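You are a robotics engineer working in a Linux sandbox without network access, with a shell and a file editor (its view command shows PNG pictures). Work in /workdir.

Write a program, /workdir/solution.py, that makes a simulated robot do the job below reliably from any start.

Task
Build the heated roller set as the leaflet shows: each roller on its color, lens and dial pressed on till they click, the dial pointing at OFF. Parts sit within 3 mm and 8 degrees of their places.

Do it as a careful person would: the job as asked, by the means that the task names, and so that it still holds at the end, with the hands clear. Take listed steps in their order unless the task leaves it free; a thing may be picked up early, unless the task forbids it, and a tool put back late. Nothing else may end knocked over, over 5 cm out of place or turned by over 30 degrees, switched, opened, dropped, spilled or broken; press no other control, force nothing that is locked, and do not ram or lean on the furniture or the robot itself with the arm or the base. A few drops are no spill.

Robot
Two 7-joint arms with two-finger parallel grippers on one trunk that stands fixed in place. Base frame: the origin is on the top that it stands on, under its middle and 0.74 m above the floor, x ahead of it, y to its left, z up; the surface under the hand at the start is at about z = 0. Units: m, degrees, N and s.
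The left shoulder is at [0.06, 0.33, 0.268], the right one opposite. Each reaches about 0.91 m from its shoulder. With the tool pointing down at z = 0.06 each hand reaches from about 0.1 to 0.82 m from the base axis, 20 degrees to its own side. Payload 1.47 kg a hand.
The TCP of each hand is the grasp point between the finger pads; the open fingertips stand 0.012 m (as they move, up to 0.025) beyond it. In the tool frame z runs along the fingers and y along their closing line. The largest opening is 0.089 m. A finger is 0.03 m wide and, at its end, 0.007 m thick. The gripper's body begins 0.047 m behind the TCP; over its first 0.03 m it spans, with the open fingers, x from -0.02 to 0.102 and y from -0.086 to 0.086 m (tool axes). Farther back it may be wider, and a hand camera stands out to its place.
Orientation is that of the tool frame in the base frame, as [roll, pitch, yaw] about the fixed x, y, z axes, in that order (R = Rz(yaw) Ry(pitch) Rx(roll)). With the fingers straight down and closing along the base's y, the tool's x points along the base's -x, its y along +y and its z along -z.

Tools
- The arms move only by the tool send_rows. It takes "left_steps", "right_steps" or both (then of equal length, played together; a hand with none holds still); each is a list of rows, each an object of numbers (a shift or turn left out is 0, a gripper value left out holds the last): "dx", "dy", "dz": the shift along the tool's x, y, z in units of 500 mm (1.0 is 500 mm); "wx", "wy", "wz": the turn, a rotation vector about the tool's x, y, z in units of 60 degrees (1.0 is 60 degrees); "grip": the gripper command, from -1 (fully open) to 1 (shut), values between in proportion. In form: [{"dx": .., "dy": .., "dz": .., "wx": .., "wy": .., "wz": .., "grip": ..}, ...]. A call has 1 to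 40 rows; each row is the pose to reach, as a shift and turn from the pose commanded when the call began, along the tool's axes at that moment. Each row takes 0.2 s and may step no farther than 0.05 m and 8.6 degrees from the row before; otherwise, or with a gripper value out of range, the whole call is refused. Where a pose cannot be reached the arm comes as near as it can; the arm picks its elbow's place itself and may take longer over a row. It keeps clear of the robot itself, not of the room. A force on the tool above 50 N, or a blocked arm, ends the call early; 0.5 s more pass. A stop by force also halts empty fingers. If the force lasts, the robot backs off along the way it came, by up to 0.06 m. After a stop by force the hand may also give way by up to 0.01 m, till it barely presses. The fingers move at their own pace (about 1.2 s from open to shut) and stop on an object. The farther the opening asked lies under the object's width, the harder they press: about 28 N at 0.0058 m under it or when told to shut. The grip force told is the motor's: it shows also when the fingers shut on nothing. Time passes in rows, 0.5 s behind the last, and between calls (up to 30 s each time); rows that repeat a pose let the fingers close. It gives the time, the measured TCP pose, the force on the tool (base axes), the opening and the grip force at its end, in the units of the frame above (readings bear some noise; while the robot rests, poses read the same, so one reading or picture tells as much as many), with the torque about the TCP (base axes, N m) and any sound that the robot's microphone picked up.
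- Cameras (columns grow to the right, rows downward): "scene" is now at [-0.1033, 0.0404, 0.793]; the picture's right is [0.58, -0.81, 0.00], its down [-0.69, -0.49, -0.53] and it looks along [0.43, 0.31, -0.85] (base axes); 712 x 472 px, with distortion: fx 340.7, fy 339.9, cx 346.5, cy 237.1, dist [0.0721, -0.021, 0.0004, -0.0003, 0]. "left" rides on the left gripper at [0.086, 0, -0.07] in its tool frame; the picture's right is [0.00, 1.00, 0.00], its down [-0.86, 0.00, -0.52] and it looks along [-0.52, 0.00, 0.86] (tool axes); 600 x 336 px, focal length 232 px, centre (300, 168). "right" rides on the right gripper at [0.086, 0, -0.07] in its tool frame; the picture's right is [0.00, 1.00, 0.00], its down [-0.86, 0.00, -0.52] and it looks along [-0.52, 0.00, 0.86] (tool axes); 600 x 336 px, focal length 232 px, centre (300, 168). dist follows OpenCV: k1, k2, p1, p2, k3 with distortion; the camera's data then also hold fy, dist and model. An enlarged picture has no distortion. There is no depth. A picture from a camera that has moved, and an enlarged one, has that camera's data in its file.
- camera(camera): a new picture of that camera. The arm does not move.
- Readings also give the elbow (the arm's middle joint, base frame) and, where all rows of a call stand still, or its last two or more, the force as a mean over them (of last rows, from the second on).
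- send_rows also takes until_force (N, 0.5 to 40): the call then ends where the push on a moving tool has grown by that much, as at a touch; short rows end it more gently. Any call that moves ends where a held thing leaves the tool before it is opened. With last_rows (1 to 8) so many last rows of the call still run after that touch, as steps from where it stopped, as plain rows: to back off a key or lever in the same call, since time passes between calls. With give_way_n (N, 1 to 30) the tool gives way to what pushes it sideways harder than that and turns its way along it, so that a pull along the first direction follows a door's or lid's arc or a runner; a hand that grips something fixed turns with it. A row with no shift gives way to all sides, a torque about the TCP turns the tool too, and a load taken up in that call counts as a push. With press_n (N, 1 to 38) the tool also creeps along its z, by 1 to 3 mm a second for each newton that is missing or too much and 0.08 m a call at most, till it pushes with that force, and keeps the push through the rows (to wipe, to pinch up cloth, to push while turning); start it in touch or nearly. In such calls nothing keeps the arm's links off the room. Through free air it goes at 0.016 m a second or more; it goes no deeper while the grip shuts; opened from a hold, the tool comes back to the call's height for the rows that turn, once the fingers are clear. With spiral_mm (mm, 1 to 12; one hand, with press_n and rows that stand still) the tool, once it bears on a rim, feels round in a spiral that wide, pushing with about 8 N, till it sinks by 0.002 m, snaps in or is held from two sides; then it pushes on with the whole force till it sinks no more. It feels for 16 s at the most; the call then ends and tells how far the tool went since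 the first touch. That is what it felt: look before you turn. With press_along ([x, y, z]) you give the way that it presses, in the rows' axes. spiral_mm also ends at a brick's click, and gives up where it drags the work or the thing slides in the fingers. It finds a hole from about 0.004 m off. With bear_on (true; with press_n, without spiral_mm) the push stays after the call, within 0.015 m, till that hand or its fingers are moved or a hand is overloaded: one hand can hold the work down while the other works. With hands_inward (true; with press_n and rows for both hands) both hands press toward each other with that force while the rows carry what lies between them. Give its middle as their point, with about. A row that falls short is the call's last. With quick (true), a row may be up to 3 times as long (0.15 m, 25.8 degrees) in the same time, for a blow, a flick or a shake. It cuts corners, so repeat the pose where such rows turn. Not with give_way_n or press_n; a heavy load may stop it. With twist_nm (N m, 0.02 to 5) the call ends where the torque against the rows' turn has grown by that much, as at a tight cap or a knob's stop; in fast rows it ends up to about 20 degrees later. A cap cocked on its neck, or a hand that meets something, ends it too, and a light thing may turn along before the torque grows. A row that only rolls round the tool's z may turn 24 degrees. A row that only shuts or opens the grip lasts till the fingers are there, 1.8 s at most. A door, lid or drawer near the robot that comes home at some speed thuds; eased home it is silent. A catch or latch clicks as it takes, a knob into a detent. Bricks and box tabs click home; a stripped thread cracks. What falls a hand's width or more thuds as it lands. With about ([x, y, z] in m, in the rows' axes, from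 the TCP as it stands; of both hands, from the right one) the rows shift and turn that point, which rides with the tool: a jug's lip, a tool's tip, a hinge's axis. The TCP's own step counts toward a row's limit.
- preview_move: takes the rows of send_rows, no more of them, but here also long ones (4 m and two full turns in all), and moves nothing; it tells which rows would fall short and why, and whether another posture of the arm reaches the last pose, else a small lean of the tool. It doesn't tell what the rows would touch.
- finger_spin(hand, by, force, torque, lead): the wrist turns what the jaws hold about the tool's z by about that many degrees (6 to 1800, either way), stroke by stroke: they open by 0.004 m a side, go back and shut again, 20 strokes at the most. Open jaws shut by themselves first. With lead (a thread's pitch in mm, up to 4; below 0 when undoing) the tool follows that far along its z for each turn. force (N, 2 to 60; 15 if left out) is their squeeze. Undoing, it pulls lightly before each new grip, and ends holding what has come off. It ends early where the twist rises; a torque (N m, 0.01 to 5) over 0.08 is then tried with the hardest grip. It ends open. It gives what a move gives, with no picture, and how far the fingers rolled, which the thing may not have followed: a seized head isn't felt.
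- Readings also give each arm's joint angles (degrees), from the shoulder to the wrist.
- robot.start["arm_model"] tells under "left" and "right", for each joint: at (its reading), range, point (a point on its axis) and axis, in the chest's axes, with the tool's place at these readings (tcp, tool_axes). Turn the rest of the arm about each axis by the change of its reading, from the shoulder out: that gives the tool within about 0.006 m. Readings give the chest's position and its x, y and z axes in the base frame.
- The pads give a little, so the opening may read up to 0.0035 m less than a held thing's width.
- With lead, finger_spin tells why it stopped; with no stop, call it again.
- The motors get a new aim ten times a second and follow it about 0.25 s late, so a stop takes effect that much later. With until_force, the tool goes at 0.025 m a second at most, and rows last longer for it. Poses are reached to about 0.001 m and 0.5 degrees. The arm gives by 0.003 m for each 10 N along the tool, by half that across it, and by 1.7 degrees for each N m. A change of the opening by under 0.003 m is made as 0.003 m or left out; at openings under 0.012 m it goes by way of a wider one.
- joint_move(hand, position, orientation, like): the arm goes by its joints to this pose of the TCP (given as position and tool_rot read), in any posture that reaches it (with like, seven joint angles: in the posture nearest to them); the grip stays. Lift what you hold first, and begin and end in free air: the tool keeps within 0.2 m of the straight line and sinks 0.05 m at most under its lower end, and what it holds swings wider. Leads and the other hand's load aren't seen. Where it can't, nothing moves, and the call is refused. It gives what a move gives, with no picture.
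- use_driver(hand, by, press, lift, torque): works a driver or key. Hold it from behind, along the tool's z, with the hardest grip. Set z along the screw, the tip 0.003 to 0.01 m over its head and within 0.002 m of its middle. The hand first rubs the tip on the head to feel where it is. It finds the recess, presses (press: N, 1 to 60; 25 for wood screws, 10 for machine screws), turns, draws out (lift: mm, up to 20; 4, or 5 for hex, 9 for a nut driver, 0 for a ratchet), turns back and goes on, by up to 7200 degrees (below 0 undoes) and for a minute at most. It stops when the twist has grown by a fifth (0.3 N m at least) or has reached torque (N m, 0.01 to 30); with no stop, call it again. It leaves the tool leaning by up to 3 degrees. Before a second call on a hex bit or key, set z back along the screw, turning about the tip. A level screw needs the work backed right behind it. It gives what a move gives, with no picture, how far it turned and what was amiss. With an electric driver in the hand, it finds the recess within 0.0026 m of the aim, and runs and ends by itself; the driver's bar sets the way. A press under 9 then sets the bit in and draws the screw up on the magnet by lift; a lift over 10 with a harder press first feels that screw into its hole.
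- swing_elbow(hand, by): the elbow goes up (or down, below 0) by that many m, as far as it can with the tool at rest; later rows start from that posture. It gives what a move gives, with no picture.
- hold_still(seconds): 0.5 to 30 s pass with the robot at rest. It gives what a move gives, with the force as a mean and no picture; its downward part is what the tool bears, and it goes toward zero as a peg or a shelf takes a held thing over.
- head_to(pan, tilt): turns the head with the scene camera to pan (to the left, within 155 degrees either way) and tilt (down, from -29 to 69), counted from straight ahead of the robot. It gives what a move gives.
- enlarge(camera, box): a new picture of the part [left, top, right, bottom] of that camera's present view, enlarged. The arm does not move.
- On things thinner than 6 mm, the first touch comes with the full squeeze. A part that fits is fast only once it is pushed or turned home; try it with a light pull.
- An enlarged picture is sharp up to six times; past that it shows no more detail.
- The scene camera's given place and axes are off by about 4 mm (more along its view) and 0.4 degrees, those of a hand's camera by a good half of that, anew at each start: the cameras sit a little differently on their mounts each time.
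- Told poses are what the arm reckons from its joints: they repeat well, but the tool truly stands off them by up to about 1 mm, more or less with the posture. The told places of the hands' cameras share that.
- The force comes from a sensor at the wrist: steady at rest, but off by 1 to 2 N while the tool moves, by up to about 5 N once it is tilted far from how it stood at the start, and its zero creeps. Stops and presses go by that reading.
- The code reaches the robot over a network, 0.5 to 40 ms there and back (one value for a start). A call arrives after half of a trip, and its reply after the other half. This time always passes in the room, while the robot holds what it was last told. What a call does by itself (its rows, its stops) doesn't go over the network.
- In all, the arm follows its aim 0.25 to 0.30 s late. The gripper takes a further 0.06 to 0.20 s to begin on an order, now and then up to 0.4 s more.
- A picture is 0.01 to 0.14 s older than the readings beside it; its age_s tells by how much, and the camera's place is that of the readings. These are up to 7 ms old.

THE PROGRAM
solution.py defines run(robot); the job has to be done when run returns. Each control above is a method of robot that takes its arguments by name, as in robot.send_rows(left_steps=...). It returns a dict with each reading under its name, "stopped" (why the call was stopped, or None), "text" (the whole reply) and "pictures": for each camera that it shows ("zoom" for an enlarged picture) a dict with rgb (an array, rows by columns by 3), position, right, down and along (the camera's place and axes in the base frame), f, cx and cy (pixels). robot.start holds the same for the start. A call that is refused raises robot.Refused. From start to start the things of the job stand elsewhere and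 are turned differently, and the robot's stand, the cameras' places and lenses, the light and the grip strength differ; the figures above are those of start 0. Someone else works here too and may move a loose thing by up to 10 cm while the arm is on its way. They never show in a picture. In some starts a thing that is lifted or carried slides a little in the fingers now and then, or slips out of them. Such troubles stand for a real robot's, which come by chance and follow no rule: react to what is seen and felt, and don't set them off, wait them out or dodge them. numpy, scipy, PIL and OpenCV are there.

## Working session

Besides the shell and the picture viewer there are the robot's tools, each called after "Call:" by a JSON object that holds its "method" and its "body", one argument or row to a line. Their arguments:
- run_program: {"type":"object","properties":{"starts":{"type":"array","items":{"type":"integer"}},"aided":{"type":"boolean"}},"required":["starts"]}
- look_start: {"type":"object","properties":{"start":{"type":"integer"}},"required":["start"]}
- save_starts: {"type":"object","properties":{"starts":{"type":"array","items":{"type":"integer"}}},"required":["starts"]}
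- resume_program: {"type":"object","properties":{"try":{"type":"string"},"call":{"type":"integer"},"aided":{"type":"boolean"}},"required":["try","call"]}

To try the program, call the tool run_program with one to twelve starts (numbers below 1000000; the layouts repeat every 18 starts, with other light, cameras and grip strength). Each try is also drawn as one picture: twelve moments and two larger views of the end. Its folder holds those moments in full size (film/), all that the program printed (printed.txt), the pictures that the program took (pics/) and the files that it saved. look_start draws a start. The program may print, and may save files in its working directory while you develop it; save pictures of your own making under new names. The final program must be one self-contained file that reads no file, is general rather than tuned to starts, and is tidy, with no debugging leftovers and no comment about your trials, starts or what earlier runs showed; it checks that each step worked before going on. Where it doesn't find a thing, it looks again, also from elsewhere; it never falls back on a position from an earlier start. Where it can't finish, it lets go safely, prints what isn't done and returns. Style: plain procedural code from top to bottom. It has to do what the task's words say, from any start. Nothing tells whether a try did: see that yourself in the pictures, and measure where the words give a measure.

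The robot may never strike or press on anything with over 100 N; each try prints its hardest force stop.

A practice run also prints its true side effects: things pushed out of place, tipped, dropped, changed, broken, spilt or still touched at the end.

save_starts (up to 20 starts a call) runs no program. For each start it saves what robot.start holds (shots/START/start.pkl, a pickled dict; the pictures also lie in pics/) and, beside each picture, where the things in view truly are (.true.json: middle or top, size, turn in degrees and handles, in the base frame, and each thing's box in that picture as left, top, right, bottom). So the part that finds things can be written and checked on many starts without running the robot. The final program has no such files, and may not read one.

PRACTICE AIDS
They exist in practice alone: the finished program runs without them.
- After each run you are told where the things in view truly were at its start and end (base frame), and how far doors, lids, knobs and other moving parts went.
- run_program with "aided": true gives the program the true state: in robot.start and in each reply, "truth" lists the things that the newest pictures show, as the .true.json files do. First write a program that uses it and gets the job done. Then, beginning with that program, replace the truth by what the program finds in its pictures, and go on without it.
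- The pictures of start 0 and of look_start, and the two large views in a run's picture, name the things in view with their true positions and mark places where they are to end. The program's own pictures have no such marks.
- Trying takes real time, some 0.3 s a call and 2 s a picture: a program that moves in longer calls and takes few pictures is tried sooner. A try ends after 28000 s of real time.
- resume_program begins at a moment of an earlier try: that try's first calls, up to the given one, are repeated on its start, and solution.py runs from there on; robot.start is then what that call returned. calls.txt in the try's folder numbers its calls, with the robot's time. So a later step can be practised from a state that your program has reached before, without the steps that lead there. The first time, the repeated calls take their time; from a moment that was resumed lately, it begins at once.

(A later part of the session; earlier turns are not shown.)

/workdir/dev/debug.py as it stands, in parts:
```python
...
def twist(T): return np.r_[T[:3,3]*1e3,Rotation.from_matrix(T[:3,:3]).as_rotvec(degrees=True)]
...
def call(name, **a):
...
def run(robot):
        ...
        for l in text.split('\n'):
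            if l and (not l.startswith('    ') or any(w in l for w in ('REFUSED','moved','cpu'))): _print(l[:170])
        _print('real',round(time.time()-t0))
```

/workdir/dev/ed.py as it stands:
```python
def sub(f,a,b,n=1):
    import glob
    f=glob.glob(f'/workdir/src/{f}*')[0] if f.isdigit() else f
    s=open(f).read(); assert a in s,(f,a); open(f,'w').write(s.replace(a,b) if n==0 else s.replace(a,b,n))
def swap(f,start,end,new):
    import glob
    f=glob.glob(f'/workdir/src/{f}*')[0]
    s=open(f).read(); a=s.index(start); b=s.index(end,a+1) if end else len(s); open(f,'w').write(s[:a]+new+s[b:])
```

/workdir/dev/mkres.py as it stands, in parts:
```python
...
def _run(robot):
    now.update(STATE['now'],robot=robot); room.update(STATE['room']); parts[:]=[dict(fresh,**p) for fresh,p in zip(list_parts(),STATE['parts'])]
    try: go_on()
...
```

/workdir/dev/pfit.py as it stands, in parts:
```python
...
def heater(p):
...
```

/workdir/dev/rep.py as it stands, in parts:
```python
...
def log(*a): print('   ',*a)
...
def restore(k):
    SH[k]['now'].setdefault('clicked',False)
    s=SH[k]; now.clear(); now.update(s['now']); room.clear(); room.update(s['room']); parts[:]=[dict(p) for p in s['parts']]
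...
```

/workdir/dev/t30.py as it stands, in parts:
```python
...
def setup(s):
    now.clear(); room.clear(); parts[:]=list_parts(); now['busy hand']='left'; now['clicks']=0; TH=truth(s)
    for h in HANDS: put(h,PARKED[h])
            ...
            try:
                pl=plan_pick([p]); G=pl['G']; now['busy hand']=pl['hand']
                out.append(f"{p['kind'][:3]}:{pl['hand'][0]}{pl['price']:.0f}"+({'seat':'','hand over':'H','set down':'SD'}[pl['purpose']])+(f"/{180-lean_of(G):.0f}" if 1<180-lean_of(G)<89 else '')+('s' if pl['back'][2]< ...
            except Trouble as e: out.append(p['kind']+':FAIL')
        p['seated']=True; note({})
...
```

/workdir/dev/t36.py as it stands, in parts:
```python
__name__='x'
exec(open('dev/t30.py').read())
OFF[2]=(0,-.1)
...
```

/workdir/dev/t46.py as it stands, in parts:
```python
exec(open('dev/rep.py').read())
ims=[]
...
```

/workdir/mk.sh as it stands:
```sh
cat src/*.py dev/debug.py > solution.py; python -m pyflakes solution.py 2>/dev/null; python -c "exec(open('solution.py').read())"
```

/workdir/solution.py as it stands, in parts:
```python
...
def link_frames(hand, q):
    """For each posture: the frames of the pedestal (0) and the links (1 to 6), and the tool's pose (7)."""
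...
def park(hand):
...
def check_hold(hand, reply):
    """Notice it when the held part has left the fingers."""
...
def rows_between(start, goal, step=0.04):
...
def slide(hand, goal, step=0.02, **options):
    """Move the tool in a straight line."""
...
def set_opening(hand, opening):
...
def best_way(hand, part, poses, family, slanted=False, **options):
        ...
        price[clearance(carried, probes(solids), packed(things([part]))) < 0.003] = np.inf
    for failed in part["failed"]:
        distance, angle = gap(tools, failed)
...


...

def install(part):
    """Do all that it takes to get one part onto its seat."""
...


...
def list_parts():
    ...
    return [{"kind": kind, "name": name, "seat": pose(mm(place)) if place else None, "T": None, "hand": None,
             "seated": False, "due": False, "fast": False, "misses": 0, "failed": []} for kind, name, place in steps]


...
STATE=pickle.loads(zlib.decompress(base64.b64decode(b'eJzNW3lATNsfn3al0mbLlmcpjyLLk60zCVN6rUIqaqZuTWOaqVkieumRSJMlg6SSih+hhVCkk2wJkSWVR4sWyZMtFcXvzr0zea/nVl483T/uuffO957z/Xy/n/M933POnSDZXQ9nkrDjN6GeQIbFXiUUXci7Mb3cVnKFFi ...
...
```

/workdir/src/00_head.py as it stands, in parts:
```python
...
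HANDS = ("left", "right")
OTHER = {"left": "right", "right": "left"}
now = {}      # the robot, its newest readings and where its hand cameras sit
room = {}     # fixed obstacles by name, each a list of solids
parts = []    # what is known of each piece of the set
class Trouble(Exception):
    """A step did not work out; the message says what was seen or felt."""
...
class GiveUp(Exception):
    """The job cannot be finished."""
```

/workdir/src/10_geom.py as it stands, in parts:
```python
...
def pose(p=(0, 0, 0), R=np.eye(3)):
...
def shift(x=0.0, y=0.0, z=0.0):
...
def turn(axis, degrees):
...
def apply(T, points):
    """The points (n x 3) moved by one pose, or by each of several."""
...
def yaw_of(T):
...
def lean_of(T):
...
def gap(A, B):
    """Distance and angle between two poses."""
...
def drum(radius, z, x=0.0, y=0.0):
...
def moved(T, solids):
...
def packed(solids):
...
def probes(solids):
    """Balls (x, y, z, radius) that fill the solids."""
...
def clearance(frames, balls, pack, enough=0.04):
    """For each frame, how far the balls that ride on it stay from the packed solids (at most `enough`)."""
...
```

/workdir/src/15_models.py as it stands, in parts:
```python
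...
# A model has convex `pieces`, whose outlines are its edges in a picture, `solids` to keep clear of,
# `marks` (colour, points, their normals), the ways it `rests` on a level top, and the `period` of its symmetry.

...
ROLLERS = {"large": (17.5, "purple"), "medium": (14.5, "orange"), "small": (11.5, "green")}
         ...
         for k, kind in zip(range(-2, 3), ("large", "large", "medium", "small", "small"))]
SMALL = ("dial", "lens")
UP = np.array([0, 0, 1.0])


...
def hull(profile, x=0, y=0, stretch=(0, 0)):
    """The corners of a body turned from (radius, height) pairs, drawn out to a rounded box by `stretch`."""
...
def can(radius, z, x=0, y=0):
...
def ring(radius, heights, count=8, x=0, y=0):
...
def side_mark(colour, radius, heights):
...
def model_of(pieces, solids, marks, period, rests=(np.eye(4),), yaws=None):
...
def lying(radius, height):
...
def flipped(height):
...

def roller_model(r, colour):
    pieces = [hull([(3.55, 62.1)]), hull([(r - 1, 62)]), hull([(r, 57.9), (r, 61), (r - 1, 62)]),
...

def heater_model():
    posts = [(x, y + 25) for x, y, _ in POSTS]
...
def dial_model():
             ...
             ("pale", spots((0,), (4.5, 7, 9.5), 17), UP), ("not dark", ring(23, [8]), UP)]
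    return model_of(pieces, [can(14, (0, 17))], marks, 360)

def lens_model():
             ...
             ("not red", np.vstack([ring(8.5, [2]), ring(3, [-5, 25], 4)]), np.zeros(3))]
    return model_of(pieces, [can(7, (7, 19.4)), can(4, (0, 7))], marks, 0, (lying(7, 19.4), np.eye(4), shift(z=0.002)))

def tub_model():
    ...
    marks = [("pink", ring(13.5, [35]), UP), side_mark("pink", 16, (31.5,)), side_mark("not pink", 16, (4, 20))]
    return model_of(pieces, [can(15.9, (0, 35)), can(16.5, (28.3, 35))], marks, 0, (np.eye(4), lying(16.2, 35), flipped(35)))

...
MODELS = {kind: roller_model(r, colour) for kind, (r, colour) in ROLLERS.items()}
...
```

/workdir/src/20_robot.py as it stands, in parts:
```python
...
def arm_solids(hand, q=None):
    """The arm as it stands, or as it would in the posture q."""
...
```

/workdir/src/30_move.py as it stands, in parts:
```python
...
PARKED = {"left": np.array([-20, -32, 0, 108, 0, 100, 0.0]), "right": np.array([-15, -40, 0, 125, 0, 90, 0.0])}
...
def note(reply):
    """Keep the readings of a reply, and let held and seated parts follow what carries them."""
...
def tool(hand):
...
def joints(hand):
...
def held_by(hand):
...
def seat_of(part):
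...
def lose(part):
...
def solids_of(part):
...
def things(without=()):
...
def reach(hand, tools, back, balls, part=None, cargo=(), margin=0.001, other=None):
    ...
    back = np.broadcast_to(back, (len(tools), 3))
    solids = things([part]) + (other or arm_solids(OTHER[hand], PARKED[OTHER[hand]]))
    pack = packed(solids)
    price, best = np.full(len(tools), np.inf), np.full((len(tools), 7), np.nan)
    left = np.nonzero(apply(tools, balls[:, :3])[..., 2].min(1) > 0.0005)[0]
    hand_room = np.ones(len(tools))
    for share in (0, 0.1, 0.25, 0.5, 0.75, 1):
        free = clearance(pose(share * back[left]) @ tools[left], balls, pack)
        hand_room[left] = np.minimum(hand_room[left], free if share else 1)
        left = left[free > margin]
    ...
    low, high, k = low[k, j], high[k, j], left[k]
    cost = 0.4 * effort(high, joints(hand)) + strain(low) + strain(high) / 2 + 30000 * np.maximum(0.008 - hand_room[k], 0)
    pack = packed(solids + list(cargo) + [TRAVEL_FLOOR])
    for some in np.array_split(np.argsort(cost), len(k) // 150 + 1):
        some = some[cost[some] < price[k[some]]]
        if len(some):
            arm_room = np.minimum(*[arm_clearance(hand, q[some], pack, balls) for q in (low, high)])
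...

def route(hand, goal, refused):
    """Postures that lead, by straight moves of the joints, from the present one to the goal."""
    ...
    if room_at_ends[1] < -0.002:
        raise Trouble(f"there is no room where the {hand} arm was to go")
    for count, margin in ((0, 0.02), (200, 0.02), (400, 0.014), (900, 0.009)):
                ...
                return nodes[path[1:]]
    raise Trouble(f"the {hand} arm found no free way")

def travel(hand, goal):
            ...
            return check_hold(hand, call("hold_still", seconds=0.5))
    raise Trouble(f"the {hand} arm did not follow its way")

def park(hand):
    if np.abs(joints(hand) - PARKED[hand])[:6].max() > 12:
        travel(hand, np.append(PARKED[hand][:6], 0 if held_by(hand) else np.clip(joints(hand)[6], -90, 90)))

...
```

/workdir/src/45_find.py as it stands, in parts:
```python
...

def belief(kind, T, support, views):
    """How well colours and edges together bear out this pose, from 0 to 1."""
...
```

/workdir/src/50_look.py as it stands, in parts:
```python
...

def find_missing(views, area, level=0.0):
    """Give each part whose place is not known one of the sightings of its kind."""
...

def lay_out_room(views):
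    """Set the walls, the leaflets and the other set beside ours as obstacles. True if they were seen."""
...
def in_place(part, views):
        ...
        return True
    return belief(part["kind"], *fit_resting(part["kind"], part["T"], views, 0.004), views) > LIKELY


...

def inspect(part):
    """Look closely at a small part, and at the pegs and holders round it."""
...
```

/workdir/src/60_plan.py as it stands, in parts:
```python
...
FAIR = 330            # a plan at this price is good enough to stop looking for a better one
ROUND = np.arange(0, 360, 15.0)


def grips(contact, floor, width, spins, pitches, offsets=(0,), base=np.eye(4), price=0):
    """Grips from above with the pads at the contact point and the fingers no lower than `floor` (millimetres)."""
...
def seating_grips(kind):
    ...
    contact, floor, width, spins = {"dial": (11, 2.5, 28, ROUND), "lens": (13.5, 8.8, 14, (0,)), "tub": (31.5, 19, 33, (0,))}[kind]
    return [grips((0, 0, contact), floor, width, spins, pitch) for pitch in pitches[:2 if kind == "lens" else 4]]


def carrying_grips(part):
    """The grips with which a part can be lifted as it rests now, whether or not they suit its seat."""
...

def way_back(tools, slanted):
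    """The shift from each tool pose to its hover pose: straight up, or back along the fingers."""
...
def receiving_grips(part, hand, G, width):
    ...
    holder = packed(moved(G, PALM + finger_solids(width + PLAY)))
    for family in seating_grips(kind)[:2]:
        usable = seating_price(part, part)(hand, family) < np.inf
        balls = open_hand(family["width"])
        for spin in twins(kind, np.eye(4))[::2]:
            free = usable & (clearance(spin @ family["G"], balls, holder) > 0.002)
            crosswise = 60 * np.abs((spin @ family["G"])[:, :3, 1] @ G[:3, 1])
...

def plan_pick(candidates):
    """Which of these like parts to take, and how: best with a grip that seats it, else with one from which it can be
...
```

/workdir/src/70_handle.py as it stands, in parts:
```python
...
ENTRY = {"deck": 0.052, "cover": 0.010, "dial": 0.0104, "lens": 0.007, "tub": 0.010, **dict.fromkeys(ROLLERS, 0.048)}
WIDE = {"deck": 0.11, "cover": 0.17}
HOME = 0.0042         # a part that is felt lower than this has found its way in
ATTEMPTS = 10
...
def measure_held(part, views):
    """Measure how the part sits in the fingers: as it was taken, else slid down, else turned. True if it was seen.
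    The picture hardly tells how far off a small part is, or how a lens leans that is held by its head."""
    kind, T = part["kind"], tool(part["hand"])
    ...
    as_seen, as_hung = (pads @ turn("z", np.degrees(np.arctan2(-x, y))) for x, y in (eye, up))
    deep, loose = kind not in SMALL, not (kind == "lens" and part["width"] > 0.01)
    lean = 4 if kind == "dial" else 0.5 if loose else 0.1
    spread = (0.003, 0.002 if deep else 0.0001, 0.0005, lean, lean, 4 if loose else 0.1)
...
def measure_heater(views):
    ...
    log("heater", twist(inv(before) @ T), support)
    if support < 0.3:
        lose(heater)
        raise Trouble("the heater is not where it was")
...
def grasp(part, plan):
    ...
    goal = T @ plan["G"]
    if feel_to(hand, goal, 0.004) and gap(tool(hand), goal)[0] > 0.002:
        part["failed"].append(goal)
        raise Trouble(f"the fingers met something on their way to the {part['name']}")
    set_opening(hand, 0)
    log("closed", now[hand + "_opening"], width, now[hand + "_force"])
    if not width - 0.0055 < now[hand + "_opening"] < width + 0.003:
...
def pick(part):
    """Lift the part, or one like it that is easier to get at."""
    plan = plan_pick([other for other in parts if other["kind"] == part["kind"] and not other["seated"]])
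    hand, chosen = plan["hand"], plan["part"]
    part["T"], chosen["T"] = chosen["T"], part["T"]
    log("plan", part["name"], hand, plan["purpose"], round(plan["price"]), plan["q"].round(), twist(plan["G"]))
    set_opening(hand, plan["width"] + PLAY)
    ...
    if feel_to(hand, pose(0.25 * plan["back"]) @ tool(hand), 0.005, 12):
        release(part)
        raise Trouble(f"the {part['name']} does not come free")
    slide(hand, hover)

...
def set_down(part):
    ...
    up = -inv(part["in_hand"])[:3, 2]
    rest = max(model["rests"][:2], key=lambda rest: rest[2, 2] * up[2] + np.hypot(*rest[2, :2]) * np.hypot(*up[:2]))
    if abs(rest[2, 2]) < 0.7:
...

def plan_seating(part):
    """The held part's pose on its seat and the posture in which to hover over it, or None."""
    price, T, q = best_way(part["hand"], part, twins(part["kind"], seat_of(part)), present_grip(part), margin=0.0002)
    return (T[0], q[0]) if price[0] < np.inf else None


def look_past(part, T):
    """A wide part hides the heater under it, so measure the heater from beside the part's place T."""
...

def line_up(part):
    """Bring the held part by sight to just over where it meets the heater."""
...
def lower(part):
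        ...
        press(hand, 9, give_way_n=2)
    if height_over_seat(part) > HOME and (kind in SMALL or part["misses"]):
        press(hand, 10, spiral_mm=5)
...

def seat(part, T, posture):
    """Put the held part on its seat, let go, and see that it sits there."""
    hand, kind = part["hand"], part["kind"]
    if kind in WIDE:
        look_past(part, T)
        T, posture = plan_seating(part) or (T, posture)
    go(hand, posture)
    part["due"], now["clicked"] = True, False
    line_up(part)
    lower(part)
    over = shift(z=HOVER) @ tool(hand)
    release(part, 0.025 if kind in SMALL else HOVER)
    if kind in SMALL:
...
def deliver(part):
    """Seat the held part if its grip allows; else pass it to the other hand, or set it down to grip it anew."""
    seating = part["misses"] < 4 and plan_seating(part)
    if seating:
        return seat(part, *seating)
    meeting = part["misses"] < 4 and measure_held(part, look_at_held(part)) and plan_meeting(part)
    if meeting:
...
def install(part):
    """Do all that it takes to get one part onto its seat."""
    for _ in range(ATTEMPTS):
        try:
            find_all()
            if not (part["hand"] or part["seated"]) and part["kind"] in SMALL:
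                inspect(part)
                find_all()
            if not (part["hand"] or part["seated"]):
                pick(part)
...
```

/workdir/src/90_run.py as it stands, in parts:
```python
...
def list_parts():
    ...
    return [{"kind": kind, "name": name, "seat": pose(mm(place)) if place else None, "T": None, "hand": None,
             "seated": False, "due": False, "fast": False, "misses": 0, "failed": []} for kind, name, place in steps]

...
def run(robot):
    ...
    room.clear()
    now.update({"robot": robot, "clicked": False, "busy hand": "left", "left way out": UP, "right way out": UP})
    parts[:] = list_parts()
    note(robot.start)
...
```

View /workdir/pics/a.png

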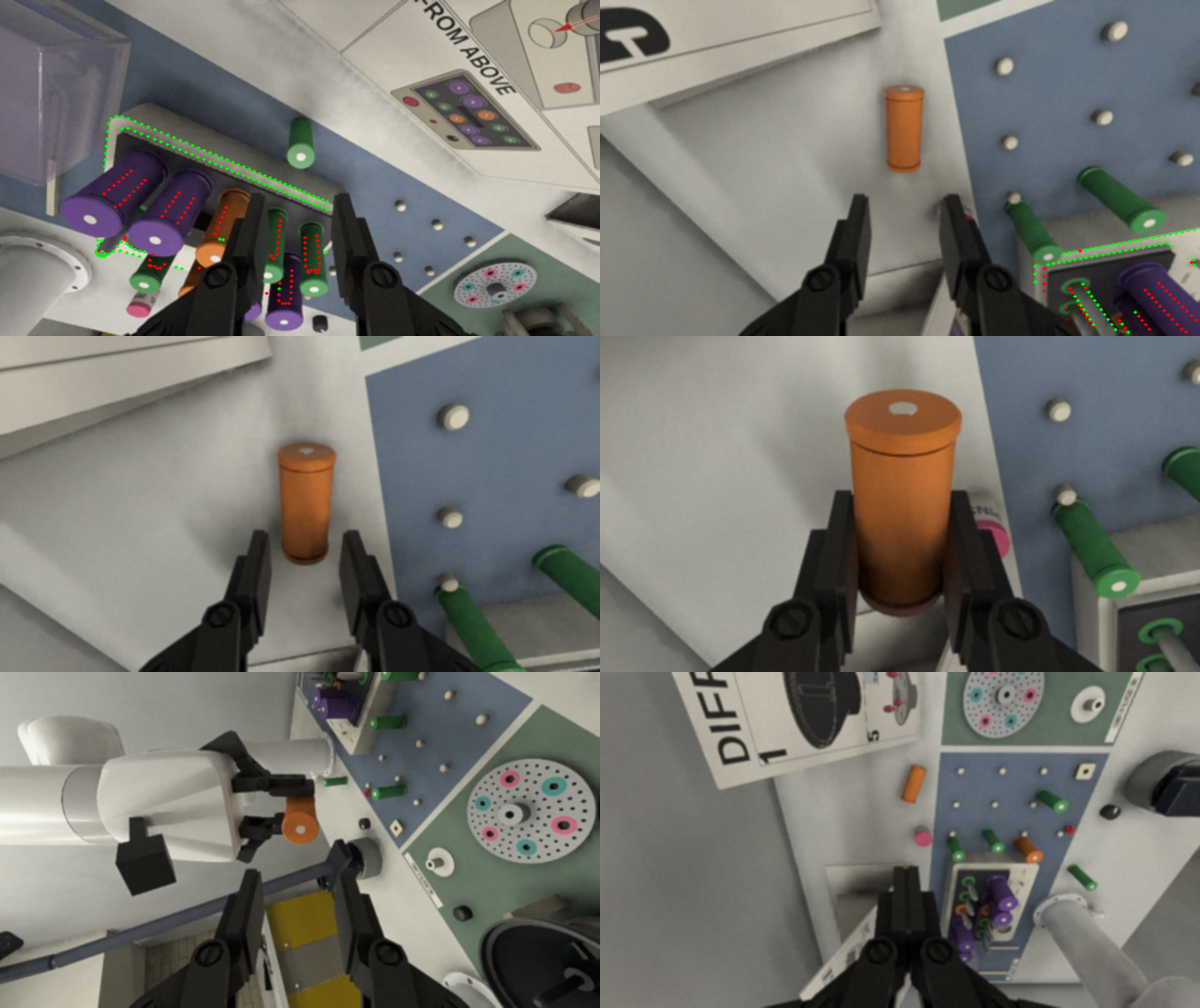

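```bash
cd /workdir && cp -r src /tmp/src_bak1 && cat > /tmp/e.py <<'EOF'
exec(open('dev/ed.py').read())
# --- models
sub('15','''# `marks` (colour, points, their normals), the ways it `rests` on a level top, and the `period` of its symmetry.''',
 '''# `marks` (colour, points, their normals), the ways it `rests` on a level top (the usual one first), and the
# `period` of its symmetry.''')
swap('15','def roller_model','def heater_model','''def cylinder_rests(radius, height):
    return np.eye(4), lying(radius, height), flipped(height)


def roller_model(r, colour):
    pieces = [hull([(3.55, 62.1)]), hull([(r - 1, 62)]), hull([(r, 57.9), (r, 61), (r - 1, 62)]),
              hull([(r - 0.9, 5.2), (r - 0.9, 57)]), hull([(r - 0.5, 0), (r, 0.5), (r, 4.2)])]
    marks = [side_mark(colour, r - 1.5, (5, 22, 39, 56)), (colour, ring(r - 3, [62]), UP), ("pale", ring(1, [62], 4), UP),
             ("not pale", ring(1, [0], 4), -UP)]
    solids = [can(r - 0.9, (0, 62)), can(r, (0, 4.2)), can(r, (57.9, 62))]
    return model_of(pieces, solids, marks, 0, cylinder_rests(r, 62))


''')
sub('15','''    return model_of(pieces, [can(14, (0, 17))], marks, 360)''','''    return model_of(pieces, [can(14, (0, 17))], marks, 360, cylinder_rests(14, 17))''')
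sub('15','(lying(7, 19.4), np.eye(4), shift(z=0.002)))','(lying(7, 19.4), np.eye(4)))')
sub('15','(np.eye(4), lying(16.2, 35), flipped(35)))','cylinder_rests(16.2, 35))')
sub('15','''SMALL = ("dial", "lens")
''','''SMALL = ("dial", "lens")
WIDE = ("deck", "cover")
''')
# --- moving
sub('30','''    cost = 0.4 * effort(high, joints(hand)) + strain(low) + strain(high) / 2 + 30000 * np.maximum(0.008 - hand_room[k], 0)
''','''    cost = 0.4 * effort(high, joints(hand)) + strain(low) + strain(high) / 2 + 30000 * np.maximum(0.008 - hand_room[k], 0)
    cost += 20000 * np.maximum(0.028 - arm_gap[k], 0) * (other is None)
    for dead_end in now[hand + " dead ends"]:
        cost += 600 * (np.abs(high - dead_end)[:, :6].max(1) < 25)
''')
sub('30','''    solids = things([part]) + (other or arm_solids(OTHER[hand], PARKED[OTHER[hand]]))
    pack = packed(solids)
''','''    other_arm = other or arm_solids(OTHER[hand], PARKED[OTHER[hand]])
    solids = things([part]) + other_arm
    pack, other_pack = packed(solids), packed(other_arm)
''')
sub('30','''    hand_room = np.ones(len(tools))
''','''    hand_room, arm_gap = np.ones((2, len(tools)))
''')
sub('30','''        free = clearance(pose(share * back[left]) @ tools[left], balls, pack)
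''','''        on_way = pose(share * back[left]) @ tools[left]
        free = clearance(on_way, balls, pack)
        arm_gap[left] = np.minimum(arm_gap[left], clearance(on_way, balls, other_pack))
''')
sub('30','''        raise Trouble(f"there is no room where the {hand} arm was to go")''','''        raise dead_end(hand, goal, "has no room where it was to go")''')
sub('30','''    raise Trouble(f"the {hand} arm found no free way")''','''    raise dead_end(hand, goal, "found no free way")''')
sub('30','''    raise Trouble(f"the {hand} arm did not follow its way")''','''    raise dead_end(hand, goal, "did not follow its way")''')
sub('30','''def route(hand''','''def dead_end(hand, goal, words):
    """The trouble to raise for a posture that was not reached; later plans shun that posture."""
    now[hand + " dead ends"].append(goal)
    return Trouble(f"the {hand} arm {words}")


def route(hand''')
sub('30','''    for dead_end in now[hand + " dead ends"]:
        cost += 600 * (np.abs(high - dead_end)[:, :6].max(1) < 25)''','''    for shunned in now[hand + " dead ends"]:
        cost += 600 * (np.abs(high - shunned)[:, :6].max(1) < 25)''')
sub('30','''        travel(hand, np.append(PARKED[hand][:6], 0 if held_by(hand) else np.clip(joints(hand)[6], -90, 90)))''','''        travel(hand, PARKED[hand])''')
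# --- finding
swap('45','def belief',None,'''def fit_fallen(kind, T, views, reach_m):
    """Fit a thing that may lie or lean in any way within about `reach_m` of T; this takes views from several sides."""
    for share in (1, 0.4):
        for plane in (turn("x", 90), turn("y", 90), np.eye(4)):
            span = share * np.array([reach_m, reach_m, 22])
            T, support = fit(kind, T, views, T @ pose(MODELS[kind]["middle"]) @ plane, span, (0.003,) * 3 + (5,) * 3)
    return T, support


def belief(kind, T, support, views):
    """How well colours and edges together bear out this pose, from 0 to 1."""
    return colour_score(MODELS[kind], T[None], views, True)[0] * min(1, support / 0.45)


def middle_of(kind, T):
    return apply(T, [MODELS[kind]["middle"]])[..., 0, :]


def fallen_rests(kind):
    """The ways a fallen part may lie or lean, up to the top of the heater's rollers."""
    model = MODELS[kind]
    tilts = turn("y", np.arange(0, 181, 30))
    if kind in WIDE:
        tilts = np.concatenate([turn("y", (0, -15, 15, -30, 30)), turn("x", (-15, 15, -30, 30))])
    tilts = tilts @ pose(-model["middle"])
    tilts = pose(-UP * apply(tilts, np.vstack(model["pieces"]))[..., 2:].min(1)) @ tilts
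    return (shift(z=np.arange(0, 0.115, np.clip(model["size"] / 4, 0.006, 0.014)))[:, None] @ tilts).reshape(-1, 4, 4)


def free_of(kind, poses, taken, depth):
    """Which poses leave the thing less than `depth` inside the taken solids."""
    if not taken or not MODELS[kind]["solids"]:
        return np.ones(len(poses), bool)
    return clearance(poses, probes(MODELS[kind]["solids"]), packed(taken), 0) > -depth


def guesses(kind, views, area, taken, fallen):
    """Poses in the area (x range, y range) whose colours agree with the views, best first."""
    model = MODELS[kind]
    step = np.clip(model["size"] / (6 if fallen else 8), 0.0025, 0.01)
    xs, ys = np.arange(*area[0], step), np.arange(*area[1], step)
    places = shift(*grid(xs, ys, [0]))
    colour, points, _ = model["marks"][0]
    poses = []
    for rest in fallen_rests(kind) if fallen else model["rests"][:1]:
        key = apply(rest, points).mean(0)
        lead = {"marks": [(colour, key[None] * UP, np.zeros(3))]}
        hits = sum(colour_votes(lead, places, view)[1, 0] for view in views).reshape(len(xs), len(ys))
        cells = 2 * int((norm(key[:2]) + model["size"] / 4 * (not fallen)) / step) + 1
        near = places[cv2.dilate(hits, np.ones((cells, cells))).ravel() > fallen * max(1, len(views) / 2 - 1)]
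        if taken and len(near):
            near = near[clearance(near, np.array([[0, 0, key[2] if fallen else 0.003, 0]]), packed(taken), 0.002) > 0.001]
        period = 360 if abs(rest[2, 2]) < 0.99 else model["period"]
        yaws = np.linspace(0, period, int(np.radians(period) * model["size"] / step / 2) + 1, endpoint=False)
        yaws = yaws if model["yaws"] is None else model["yaws"]
        poses.append((near[:, None] @ turn("z", yaws) @ rest).reshape(-1, 4, 4))
    poses = np.concatenate(poses)
    score = np.concatenate([colour_score(model, some, views) for some in np.array_split(poses, len(poses) // 10000 + 1)])
    order = np.argsort(-score)[:20000]
    poses = poses[order[score[order] > 0.3]]
    return poses[free_of(kind, poses, taken, 0.004 + step)], step


def search(kind, views, area, count, taken=(), fallen=False):
    """Up to `count` sightings (score, pose) of this kind, best first. `taken` are solids where it cannot be."""
    model = MODELS[kind]
    poses, step = guesses(kind, views, area, taken, fallen)
    fits = []
    while len(poses) and len(fits) < 3 * count + 3:
        T, support = (fit_fallen if fallen else fit_resting)(kind, poses[0], views, 1.5 * step)
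        fits.append((belief(kind, T, support, views) * free_of(kind, T[None], taken, 0.005)[0], T))
        apart = norm(middle_of(kind, poses) - middle_of(kind, poses[0]), axis=1)
        axis = 0 if kind == "heater" else 2
        turned = poses[:, :3, axis] @ poses[0, :3, axis] < 0.3
        poses = poses[(apart > 0.5 * model["size"]) | turned]
    sightings = []
    for score, T in sorted(fits, key=lambda found: -found[0]):
        if all(norm(middle_of(kind, T) - middle_of(kind, other)) > 0.6 * model["size"] for _, other in sightings):
            sightings.append((score, T))
    return sightings[:count]


''')
# --- looking
swap('50','def find_missing','def lay_out_room','''def find_missing(views, area, fallen=False):
    """Give each part whose place is not known one of the sightings of its kind."""
    for kind in dict.fromkeys(part["kind"] for part in lost_parts()):
        missing = [part for part in lost_parts() if part["kind"] == kind]
        taken = [solid for part in parts if part["T"] is not None and not part["hand"] for solid in solids_of(part)[:3]]
        sightings = search(kind, about(views, None), area, len(missing), taken + room.get("leaflet", []), fallen)
        for part, (score, T) in zip(missing, sightings):
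            log("found", kind, fallen, score, twist(T)) if "unknown" not in room and "last" in part else 0
            if score > SURE:
                part["T"] = T
        note({})


''')
sub('50','''    return belief(part["kind"], *fit_resting(part["kind"], part["T"], views, 0.004), views) > LIKELY
''','''    T, support = fit_resting(part["kind"], part["T"], views, 0.004)
    return support > 0.5 or belief(part["kind"], T, support, views) > LIKELY
''')
swap('50','def inspect',None,'''def has_fallen(part):
    """True if a loose part does not rest on the table in its usual way."""
    T, rest = part["T"], MODELS[part["kind"]]["rests"][0]
    return abs(lean_of(T) - lean_of(rest)) > 12 or T[2, 3] - rest[2, 3] > 0.012


def inspect(part):
    """Look closely at a small part, or from all sides at a fallen one, and at the pegs and holders round it."""
    point, fallen, views = middle_of(part["kind"], part["T"]), has_fallen(part), []
    heading = np.degrees(np.arctan2(part["T"][1, 2], part["T"][0, 2]))
    sectors = heading + np.add.outer((0, 90, 180, 270), (0, -20, 20)) if fallen else [np.arange(0, 360, 30)]
    for sides in sectors:
        hand = viewpoint(point, sides, (35, 25, 15) if fallen else (5, 20, 35), (0.24, 0.3, 0.38))
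        views += look(hand, part, point, MODELS[part["kind"]]["size"] + 0.03) if hand else []
    if views:
        lose(part)
        find_missing(views, near(point, 0.025), fallen)
        find_missing(views, near(point, 0.13))
        keep_track(views[-2:-1])
        for kind in ("holder", "peg"):
            found = search(kind, about(views, None), near(point, 0.07), 4)
            room[kind] = [solid for score, T in found if score > SURE for solid in moved(T, MODELS[kind]["solids"])]


def search_seats(views):
    """Look for lost parts on the seats that they were on their way to."""
    for part in lost_parts():
        T = seen_on_seat(part, views) if part["due"] and parts[0]["T"] is not None else None
        if T is not None:
            part.update(T=T, seated=part["fast"] or part["kind"] not in SMALL)


def find_all():
    """Look for lost parts: round where each was last, then over the whole table."""
    spots = [(part["last"][:2, 3], side, lean) for part in lost_parts() for side, lean in ((90, 8), (0, 22), (-110, 22))]
    views = []
    for spot in spots + OVERVIEWS + MORE_VIEWS:
        if not lost_parts():
            break
        room["uncertain"] = [drum(0.1 + MODELS[part["kind"]]["size"], (0, 0.1), *part["last"][:2, 3]) for part in lost_parts()]
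        views = views[-3:] + overview(*spot)
        keep_track(views[-1:])
        search_seats(views)
        for fallen in (False, True)[:len(views)]:
            find_missing(views, near(spot[0], 0.3), fallen)
    room.pop("uncertain", None)
    if lost_parts():
        raise GiveUp("not found again: " + ", ".join(part["name"] for part in lost_parts()))


''')
# --- planning
sub('60','''    return [grips((0, 0, contact), floor, width, spins, pitch) for pitch in pitches[:2 if kind == "lens" else 4]]
''','''    families = [grips((0, 0, contact), floor, width, spins, pitch) for pitch in pitches[:2 if kind == "lens" else 4]]
    return families + [grips((0, 0, 14), 9, width, spins, (0,), price=100)] * (kind == "dial")
''')
swap('60','def carrying_grips','def way_back','''def passing_grips(kind):
    """The grips at a round part's foot, which leave its top to the other hand."""
    if kind in WIDE:
        return []
    if kind == "lens":
        return [grips((-19.4, 0, 7), 1.2, 8, (0, 180), (0,), base=MODELS[kind]["rests"][0])]
    (radius, height), (_, side, foot) = BODIES[kind], MODELS[kind]["rests"]
    covered = min(0.45 * height, height - 10)
    across = [grips((covered - height / 2 - 16, 0, radius), max(2, radius - 10), 2 * radius, (0, 180), pitch, base=side)
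              for pitch in SLANTS]
    return across + [grips((0, 0, height - 3), height - covered, 2 * radius, (0,), pitch, base=foot) for pitch in SLANTS]


def lifting_grips(kind):
    """Further grips, across a round part or on its ends, that serve to move it to a better place."""
    if kind in WIDE:
        return []
    (radius, height), side = BODIES[kind], MODELS[kind]["rests"][kind != "lens"]
    floor, middle = (1.2, 2.5) if kind == "lens" else (max(2, radius - 10), 0)
    return [family for pitch in SLANTS for family in (
        grips((middle, 0, radius), floor, 2 * radius, (0, 180), pitch, (-12, 0, 12) if pitch == (0,) else (0,), side),
        grips((0, 0, radius), floor, height, (90, 270), pitch, (-11, 0, 11) if pitch == (0,) else (0,), side, 60))]


def period_of(kind, T):
    """The turn that leaves a part looking the same; a dial that is not upright may hide its pointer."""
    return 0 if kind == "dial" and T[2, 2] < 0.7 else MODELS[kind]["period"]


def twins(kind, T):
    """The poses in which the part looks the same as in T."""
    level = np.degrees(np.arctan2(-T[2, 1], -T[2, 0])) * (abs(T[2, 2]) < 0.98)
    return T @ turn("z", np.arange(0, 360, period_of(kind, T)) if period_of(kind, T) else level + ROUND)


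def nearest_twin(kind, T, like):
    """The pose that looks the same as T and is turned most nearly as `like` is."""
    period, spin = period_of(kind, T), yaw_of(inv(T) @ like)
    return T @ turn("z", np.round(spin / period) * period if period else spin)


''')
sub('60','''ROUND = np.arange(0, 360, 15.0)
''','''ROUND = np.arange(0, 360, 15.0)
SLANTS = ((0,), (-20, 20), (-40, 40))
BODIES = {"dial": (14, 17), "lens": (7, 19.4), "tub": (15.9, 35), **{kind: (r - 0.9, 62) for kind, (r, _) in ROLLERS.items()}}
''')
sub('60','''    for family in seating_grips(kind)[:2]:
''','''    for family in seating_grips(kind)[:2] + seating_grips(kind)[4:] * (kind == "dial"):
''')
sub('60','''        for spin in twins(kind, np.eye(4))[::2]:
''','''        for spin in turn("z", ROUND[::2] if kind != "dial" else np.zeros(1)):
''')
swap('60','def plan_pick',None,'''def plan_pick(candidates, owner):
    """Which of these like parts to take for the owner's seat, and how: best with a grip that seats it, else with one
    from which it can be handed over, else with any that lifts it."""
    kind, plans = owner["kind"], []
    ways = ((0, seating_grips(kind), seating_price(owner, owner)), (100, passing_grips(kind), receiving_price(owner)),
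            (400 * (1 + owner["moves"]), seating_grips(kind) + lifting_grips(kind), lambda hand, family: 0))
    for toll, families, further in ways:
        for part in candidates:
            if all(plan["price"] > toll + FAIR for plan in plans):
                way = part, twins(kind, part["T"]), families, further
                plan = cheapest(*way) or cheapest(*way, slanted=True)
                plans += [dict(plan, part=part, toll=toll, price=plan["price"] + toll)] if plan else []
    return min(plans, key=lambda plan: plan["price"], default=None)


''')
# --- handling
sub('70','''WIDE = {"deck": 0.11, "cover": 0.17}
''','''ASIDE = {"deck": 0.11, "cover": 0.16}
''')
sub('70','''    deep, loose = kind not in SMALL, not (kind == "lens" and part["width"] > 0.01)
''','''    deep, loose = kind not in SMALL + ("cover",), not (kind == "lens" and part["width"] > 0.01)
    if kind == "dial":
        spins = part["T"] @ turn("z", np.arange(0, 360, 5))
        score = colour_score(MODELS[kind], spins, views)
        part["T"] = spins[np.argmax(score) * (score.max() > score[0] + 0.2)]
''')
sub('70','''    The picture hardly tells how far off a small part is, or how a lens leans that is held by its head."""''',
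 '''    The picture hardly tells how far off a small or clear part is, or how a lens leans that is held by its head."""''')
sub('70','''    if feel_to(hand, goal, 0.004) and gap(tool(hand), goal)[0] > 0.002:
        part["failed"].append(goal)
        raise Trouble(f"the fingers met something on their way to the {part['name']}")
''','''    feel_to(hand, goal, 0.004)
    if gap(tool(hand), goal)[0] > 0.0025:
        part["failed"].append(goal)
        raise Trouble(f"the fingers were stopped on their way to the {part['name']}")
''')
sub('70','''    plan = plan_pick([other for other in parts if other["kind"] == part["kind"] and not other["seated"]])
    hand, chosen = plan["hand"], plan["part"]
''','''    alike = [other for other in parts if other["kind"] == part["kind"] and not other["seated"]]
    fallen = list(filter(has_fallen, alike))[:1]
    for other in fallen or alike * (part["kind"] in SMALL):
        inspect(other)
        find_all()
    plan = plan_pick(fallen, part) or plan_pick(alike, part)
    if not plan:
        raise Trouble(f"neither hand can get at the {part['name']}")
    hand, chosen = plan["hand"], plan["part"]
''')
sub('70','plan["purpose"]','plan["toll"]')
sub('70','''    """Lift the part, or one like it that is easier to get at."""''','''    """Lift the part, or one like it that has fallen or is easier to get at."""''')
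sub('70','''max(model["rests"][:2], key''','''max(model["rests"], key''')
sub('70','''    release(part)
    part["T"] = placed
''','''    release(part)
    part.update(T=placed, moves=part["moves"] + 1)
''')
swap('70','def look_past','def line_up','''def look_past(part, posture):
    """A wide part hides the heater under it, so step aside from the posture over its seat to measure the heater."""
    hand = part["hand"]
    aside, rise = grid(ASIDE[part["kind"]] * np.array([-1, -0.8, -1.2, 1, 0.8, 1.2]), (0, 0.04, 0.08))
    tools = pose(np.outer(aside, parts[0]["T"][:3, 1]) + np.outer(rise, UP)) @ tool(hand)
    price, q = reach(hand, tools, (0, 0, 0), hand_balls(hand), part, margin=0.015)
    price[~(np.abs(q - posture).max(1) < 75)] = np.inf
    if price.min() < 600:
        travel(hand, q[np.argmin(price + 3000 * rise - 2000 * np.minimum(np.abs(aside), ASIDE[part["kind"]]))])
        views = look(hand, part)
        measure_held(part, views)
        measure_heater(views)
        travel(hand, plan_seating(part) or posture)


''')
sub('70','''        travel(hand, plan_seating(part) or posture)
''','''        again = plan_seating(part)
        travel(hand, posture if again is None else again)
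''')
swap('70','def plan_seating','def look_past','''def plan_seating(part):
    """The posture in which to hover with the held part over its seat, or None."""
    price, _, q = best_way(part["hand"], part, twins(part["kind"], seat_of(part)), present_grip(part), margin=0.0002)
    return q[0] if price[0] < np.inf else None


''')
sub('70','''def seat(part, T, posture):''','''def seat(part, posture):''')
sub('70','''    if kind in WIDE:
        look_past(part, T)
        T, posture = plan_seating(part) or (T, posture)
    go(hand, posture)
    part["due"], now["clicked"] = True, False
''','''    part["due"], now["clicked"] = True, False
    go(hand, posture)
    if kind in WIDE:
        look_past(part, posture)
''')
sub('70','''    seating = part["misses"] < 4 and plan_seating(part)
    if seating:
        return seat(part, *seating)
''','''    posture = plan_seating(part) if part["misses"] < 4 else None
    if posture is not None:
        return seat(part, posture)
''')
sub('70','''    if support < 0.3:
        lose(heater)''','''    if support < 0.25:
        lose(heater)''')
sub('70','''    if height_over_seat(part) > HOME and (kind in SMALL or part["misses"]):''','''    if HOME < height_over_seat(part) < ENTRY[kind] + 0.005 and (kind in SMALL + ("cover",) or part["misses"]):''')
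sub('70','''    for _ in range(ATTEMPTS):
        try:
            find_all()
            if not (part["hand"] or part["seated"]) and part["kind"] in SMALL:
                inspect(part)
                find_all()
''','''    now.update({hand + " dead ends": [] for hand in HANDS})
    for _ in range(ATTEMPTS):
        try:
            find_all()
''')
sub('90','"misses": 0,','"misses": 0, "moves": 0,')
sub('90','''    now.update({"robot": robot, "clicked": False, "busy hand": "left", "left way out": UP, "right way out": UP})
''','''    now.update({"robot": robot, "clicked": False, "busy hand": "left"})
    for hand in HANDS:
        now.update({hand + " way out": UP, hand + " dead ends": []})
''')
sub('dev/rep.py',"    SH[k]['now'].setdefault('clicked',False)","    [SH[k]['now'].setdefault(a,b) for a,b in (('clicked',False),('left dead ends',[]),('right dead ends',[]))]; [p.setdefault('moves',0) for p in SH[k]['parts']]")
sub('dev/mkres.py',"now.update(STATE['now'],robot=robot);","now.update({'clicked':False,'left dead ends':[],'right dead ends':[]}); now.update(STATE['now'],robot=robot);")
sub('dev/t30.py',"now['clicks']=0;","now.update({'clicked':False,'left dead ends':[],'right dead ends':[]});")
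sub('dev/t30.py',"pl=plan_pick([p]);","pl=plan_pick([p],p);")
sub('dev/t30.py',"({'seat':'','hand over':'H','set down':'SD'}[pl['purpose']])","({0:'',100:'H',400:'SD'}[pl['toll']])")
sub('dev/t30.py',"except Trouble as e:","except TypeError as e:")
EOF
python /tmp/e.py && sh mk.sh && export OMP_NUM_THREADS=1 OPENBLAS_NUM_THREADS=1 && (python dev/t30.py 0 1 2 3 4 5 6 7 8 > /tmp/a.txt & python dev/t30.py 9 10 11 12 13 14 15 16 17 > /tmp/b.txt; wait; cat /tmp/a.txt /tmp/b.txt)
```

```text
0 2s dec:l513/25 lar:l147 lar:l164 lar:l92 lar:l72 med:l214 med:l141 sma:l234 sma:l216 sma:l161 sma:l145 dia:l230 len:l235H tub:l330/15 cov:l144
1 3s dec:l526/25 lar:l168 lar:l169 lar:l167 lar:l146 med:l168 med:l230 sma:l256/30 sma:l126 sma:l217 sma:l165 dia:l521/30 len:l226H tub:l356/30 cov:l177
2 2s dec:l476/15 lar:l140 lar:l141 lar:l140 lar:l122 med:l194 med:l176 sma:l233 sma:l212 sma:l162 sma:l112 dia:l293/15 len:l155H tub:l208 cov:l115
3 1s dec:l370 lar:l203 lar:l156 lar:l133 lar:l108 med:l161 med:l168 sma:l208 sma:l199 sma:l143 sma:l87 dia:l211 len:l535H tub:r315 cov:l190
4 1s dec:l360 lar:l96 lar:l125 lar:l69 lar:l79 med:l172 med:l147 sma:r152 sma:l202 sma:l178 sma:l148 dia:l370/15 len:l372H tub? cov:l136
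5 2s deck? lar:l165 lar:l128 lar:l81 lar:l77 med:l250 med:l174 sma:l324 sma:l174 sma:l173 sma:l157 dia:l356/30s len:l225H tub:l324/30 cov:l156
6 2s dec:l389 lar:l205 lar:l164 lar:l120 lar:l86 med:l225 med:l147 sma:l218 sma:l222 sma:l165 sma:l109 dia:l185 len:l208H tub:l342/30 cov:l175
7 1s dec:l321 lar:l100 lar:l171 lar:l95 lar:l78 med:l197 med:l150 sma:l176 sma:l220 sma:l180 sma:l110 dia:l261 len:l161H tub:r364/15 cov:l177
8 1s dec:r329 lar:l133 lar:l76 lar:l106 lar:l97 med:l202 med:l159 sma:l182 sma:l156 sma:l158 sma:l209 dia:l162 len:l155H tub:l335/30 cov:l85
9 3s dec:l459 lar:l189 lar:l151 lar:l212 lar:l157 med:l216 med:l250 sma:l267/30 sma:l146 sma:l235 sma:l250 dia:r604SD/15 len:l321H tub:r184 cov:l168
10 2s dec:l284 lar:l155 lar:l94 lar:l73 lar:l77 med:l156 med:l169 sma:l246 sma:l211 sma:l192 sma:l132 dia:l206 len:r427H tub:l433/30 cov:l137
11 1s dec:l354 lar:l97 lar:l104 lar:l119 lar:l103 med:l146 med:l158 sma:l216 sma:l200 sma:l94 sma:l94 dia:l178 len:l155H tub:r161 cov:l159
12 2s dec:l467/15 lar:l154 lar:l163 lar:l114 lar:l117 med:l210 med:l207 sma:l199 sma:l124 sma:l175 sma:l214 dia:l607SD/30s len:l643SD tub:l395/30 cov:l90
13 1s dec:l330 lar:l165/15 lar:l238 lar:l80 lar:l78 med:l196 med:l158 sma:l230/15 sma:l141 sma:l183 sma:r144 dia:l298 len:l596SD tub? cov:l160
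14 1s dec:r338/8 lar:l137 lar:l132 lar:l125 lar:l121 med:l192 med:l105 sma:l261/15 sma:l172 sma:l99 sma:l92 dia:l198 len:l158H tub:r254 cov:l153
15 2s dec:l680/25 lar:l155 lar:l131 lar:l68 lar:l73 med:l145 med:l173 sma:l262/15 sma:l183 sma:l179/15 sma:l140 dia:l264 len:l231H tub:l318/15 cov:l165
16 1s dec:l309 lar:l163 lar:l168 lar:l81 lar:l142 med:l186 med:l152 sma:l348/15 sma:l196 sma:l184 sma:l164 dia:r326 len:l200H tub? cov:l159
17 2s dec:l376 lar:l141 lar:l166 lar:l70 lar:l69 med:l167 med:l140 sma:l168 sma:l198 sma:l164 sma:l132 dia:r260/15 len:r594SDs tub:r172/15 cov:l195
```

```bash
cd /workdir && cat > /tmp/e.py <<'EOF'
exec(open('dev/ed.py').read())
sub('60','''    for failed in part["failed"]:''','''    for failed in now["failed grips"]:''')
sub('70','''part["failed"].append(goal)''','''now["failed grips"].append(goal)''',0)
sub('70','''    now.update({hand + " dead ends": [] for hand in HANDS})
''','''    forget_failures()
''')
sub('70','''def install(part):''','''def forget_failures():
    now.update({"failed grips": [], "left dead ends": [], "right dead ends": []})


def install(part):''')
sub('90',', "failed": []','')
sub('90','''    now.update({"robot": robot, "clicked": False, "busy hand": "left"})
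    for hand in HANDS:
        now.update({hand + " way out": UP, hand + " dead ends": []})
''','''    now.update({"robot": robot, "clicked": False, "busy hand": "left", "left way out": UP, "right way out": UP})
    forget_failures()
''')
for f in ('dev/mkres.py','dev/t30.py'): sub(f,"'left dead ends':[],","'failed grips':[],'left dead ends':[],")
sub('dev/rep.py',"('clicked',False),","('clicked',False),('failed grips',[]),")
EOF
python /tmp/e.py; cat > dev/drops.py <<'EOF'

DROP_KINDS=('large','medium','small')
_seat=seat; DROPPED=set(); _rng=[]
def seat(part,posture):
    i=next(i for i,p in enumerate(parts) if p is part)
    if not _rng: _rng.append(np.random.default_rng(int(abs(now['left mount'][0,3])*1e9)))
    if part['kind'] in DROP_KINDS and i not in DROPPED:
        DROPPED.add(i); hand=part['hand']; park(OTHER[hand]); share=_rng[0].uniform(0.15,1.0); up=_rng[0].uniform(0,0.04)
        B=link_frames(hand,posture)[7][0]; A=tool(hand)
        slide(hand,shift(z=max(0,0.205+up-A[2,3]))@A); A=tool(hand)
        d=(B[:3,3]-A[:3,3])*(1,1,0); rows=rows_between(A,pose(d*share)@A,0.035)
        for r in rows[-3:]: r['grip']=-1.0
        call('send_rows',**{hand+'_steps':rows}); call('hold_still',seconds=1.0); set_opening(hand,0)
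        log('DROP',part['name'],share,part['T'][:3,3]*1e3); check_hold(hand,{'stopped':None})
    _seat(part,posture)
EOF
sed -i "s/for w in ('REFUSED','moved','cpu')/for w in ('DROP','moved','cpu')/" dev/debug.py; cat src/*.py dev/debug.py dev/drops.py > solution.py; python -m pyflakes solution.py | grep -v redefinition
```

```text
python3.13: No module named pyflakes
```

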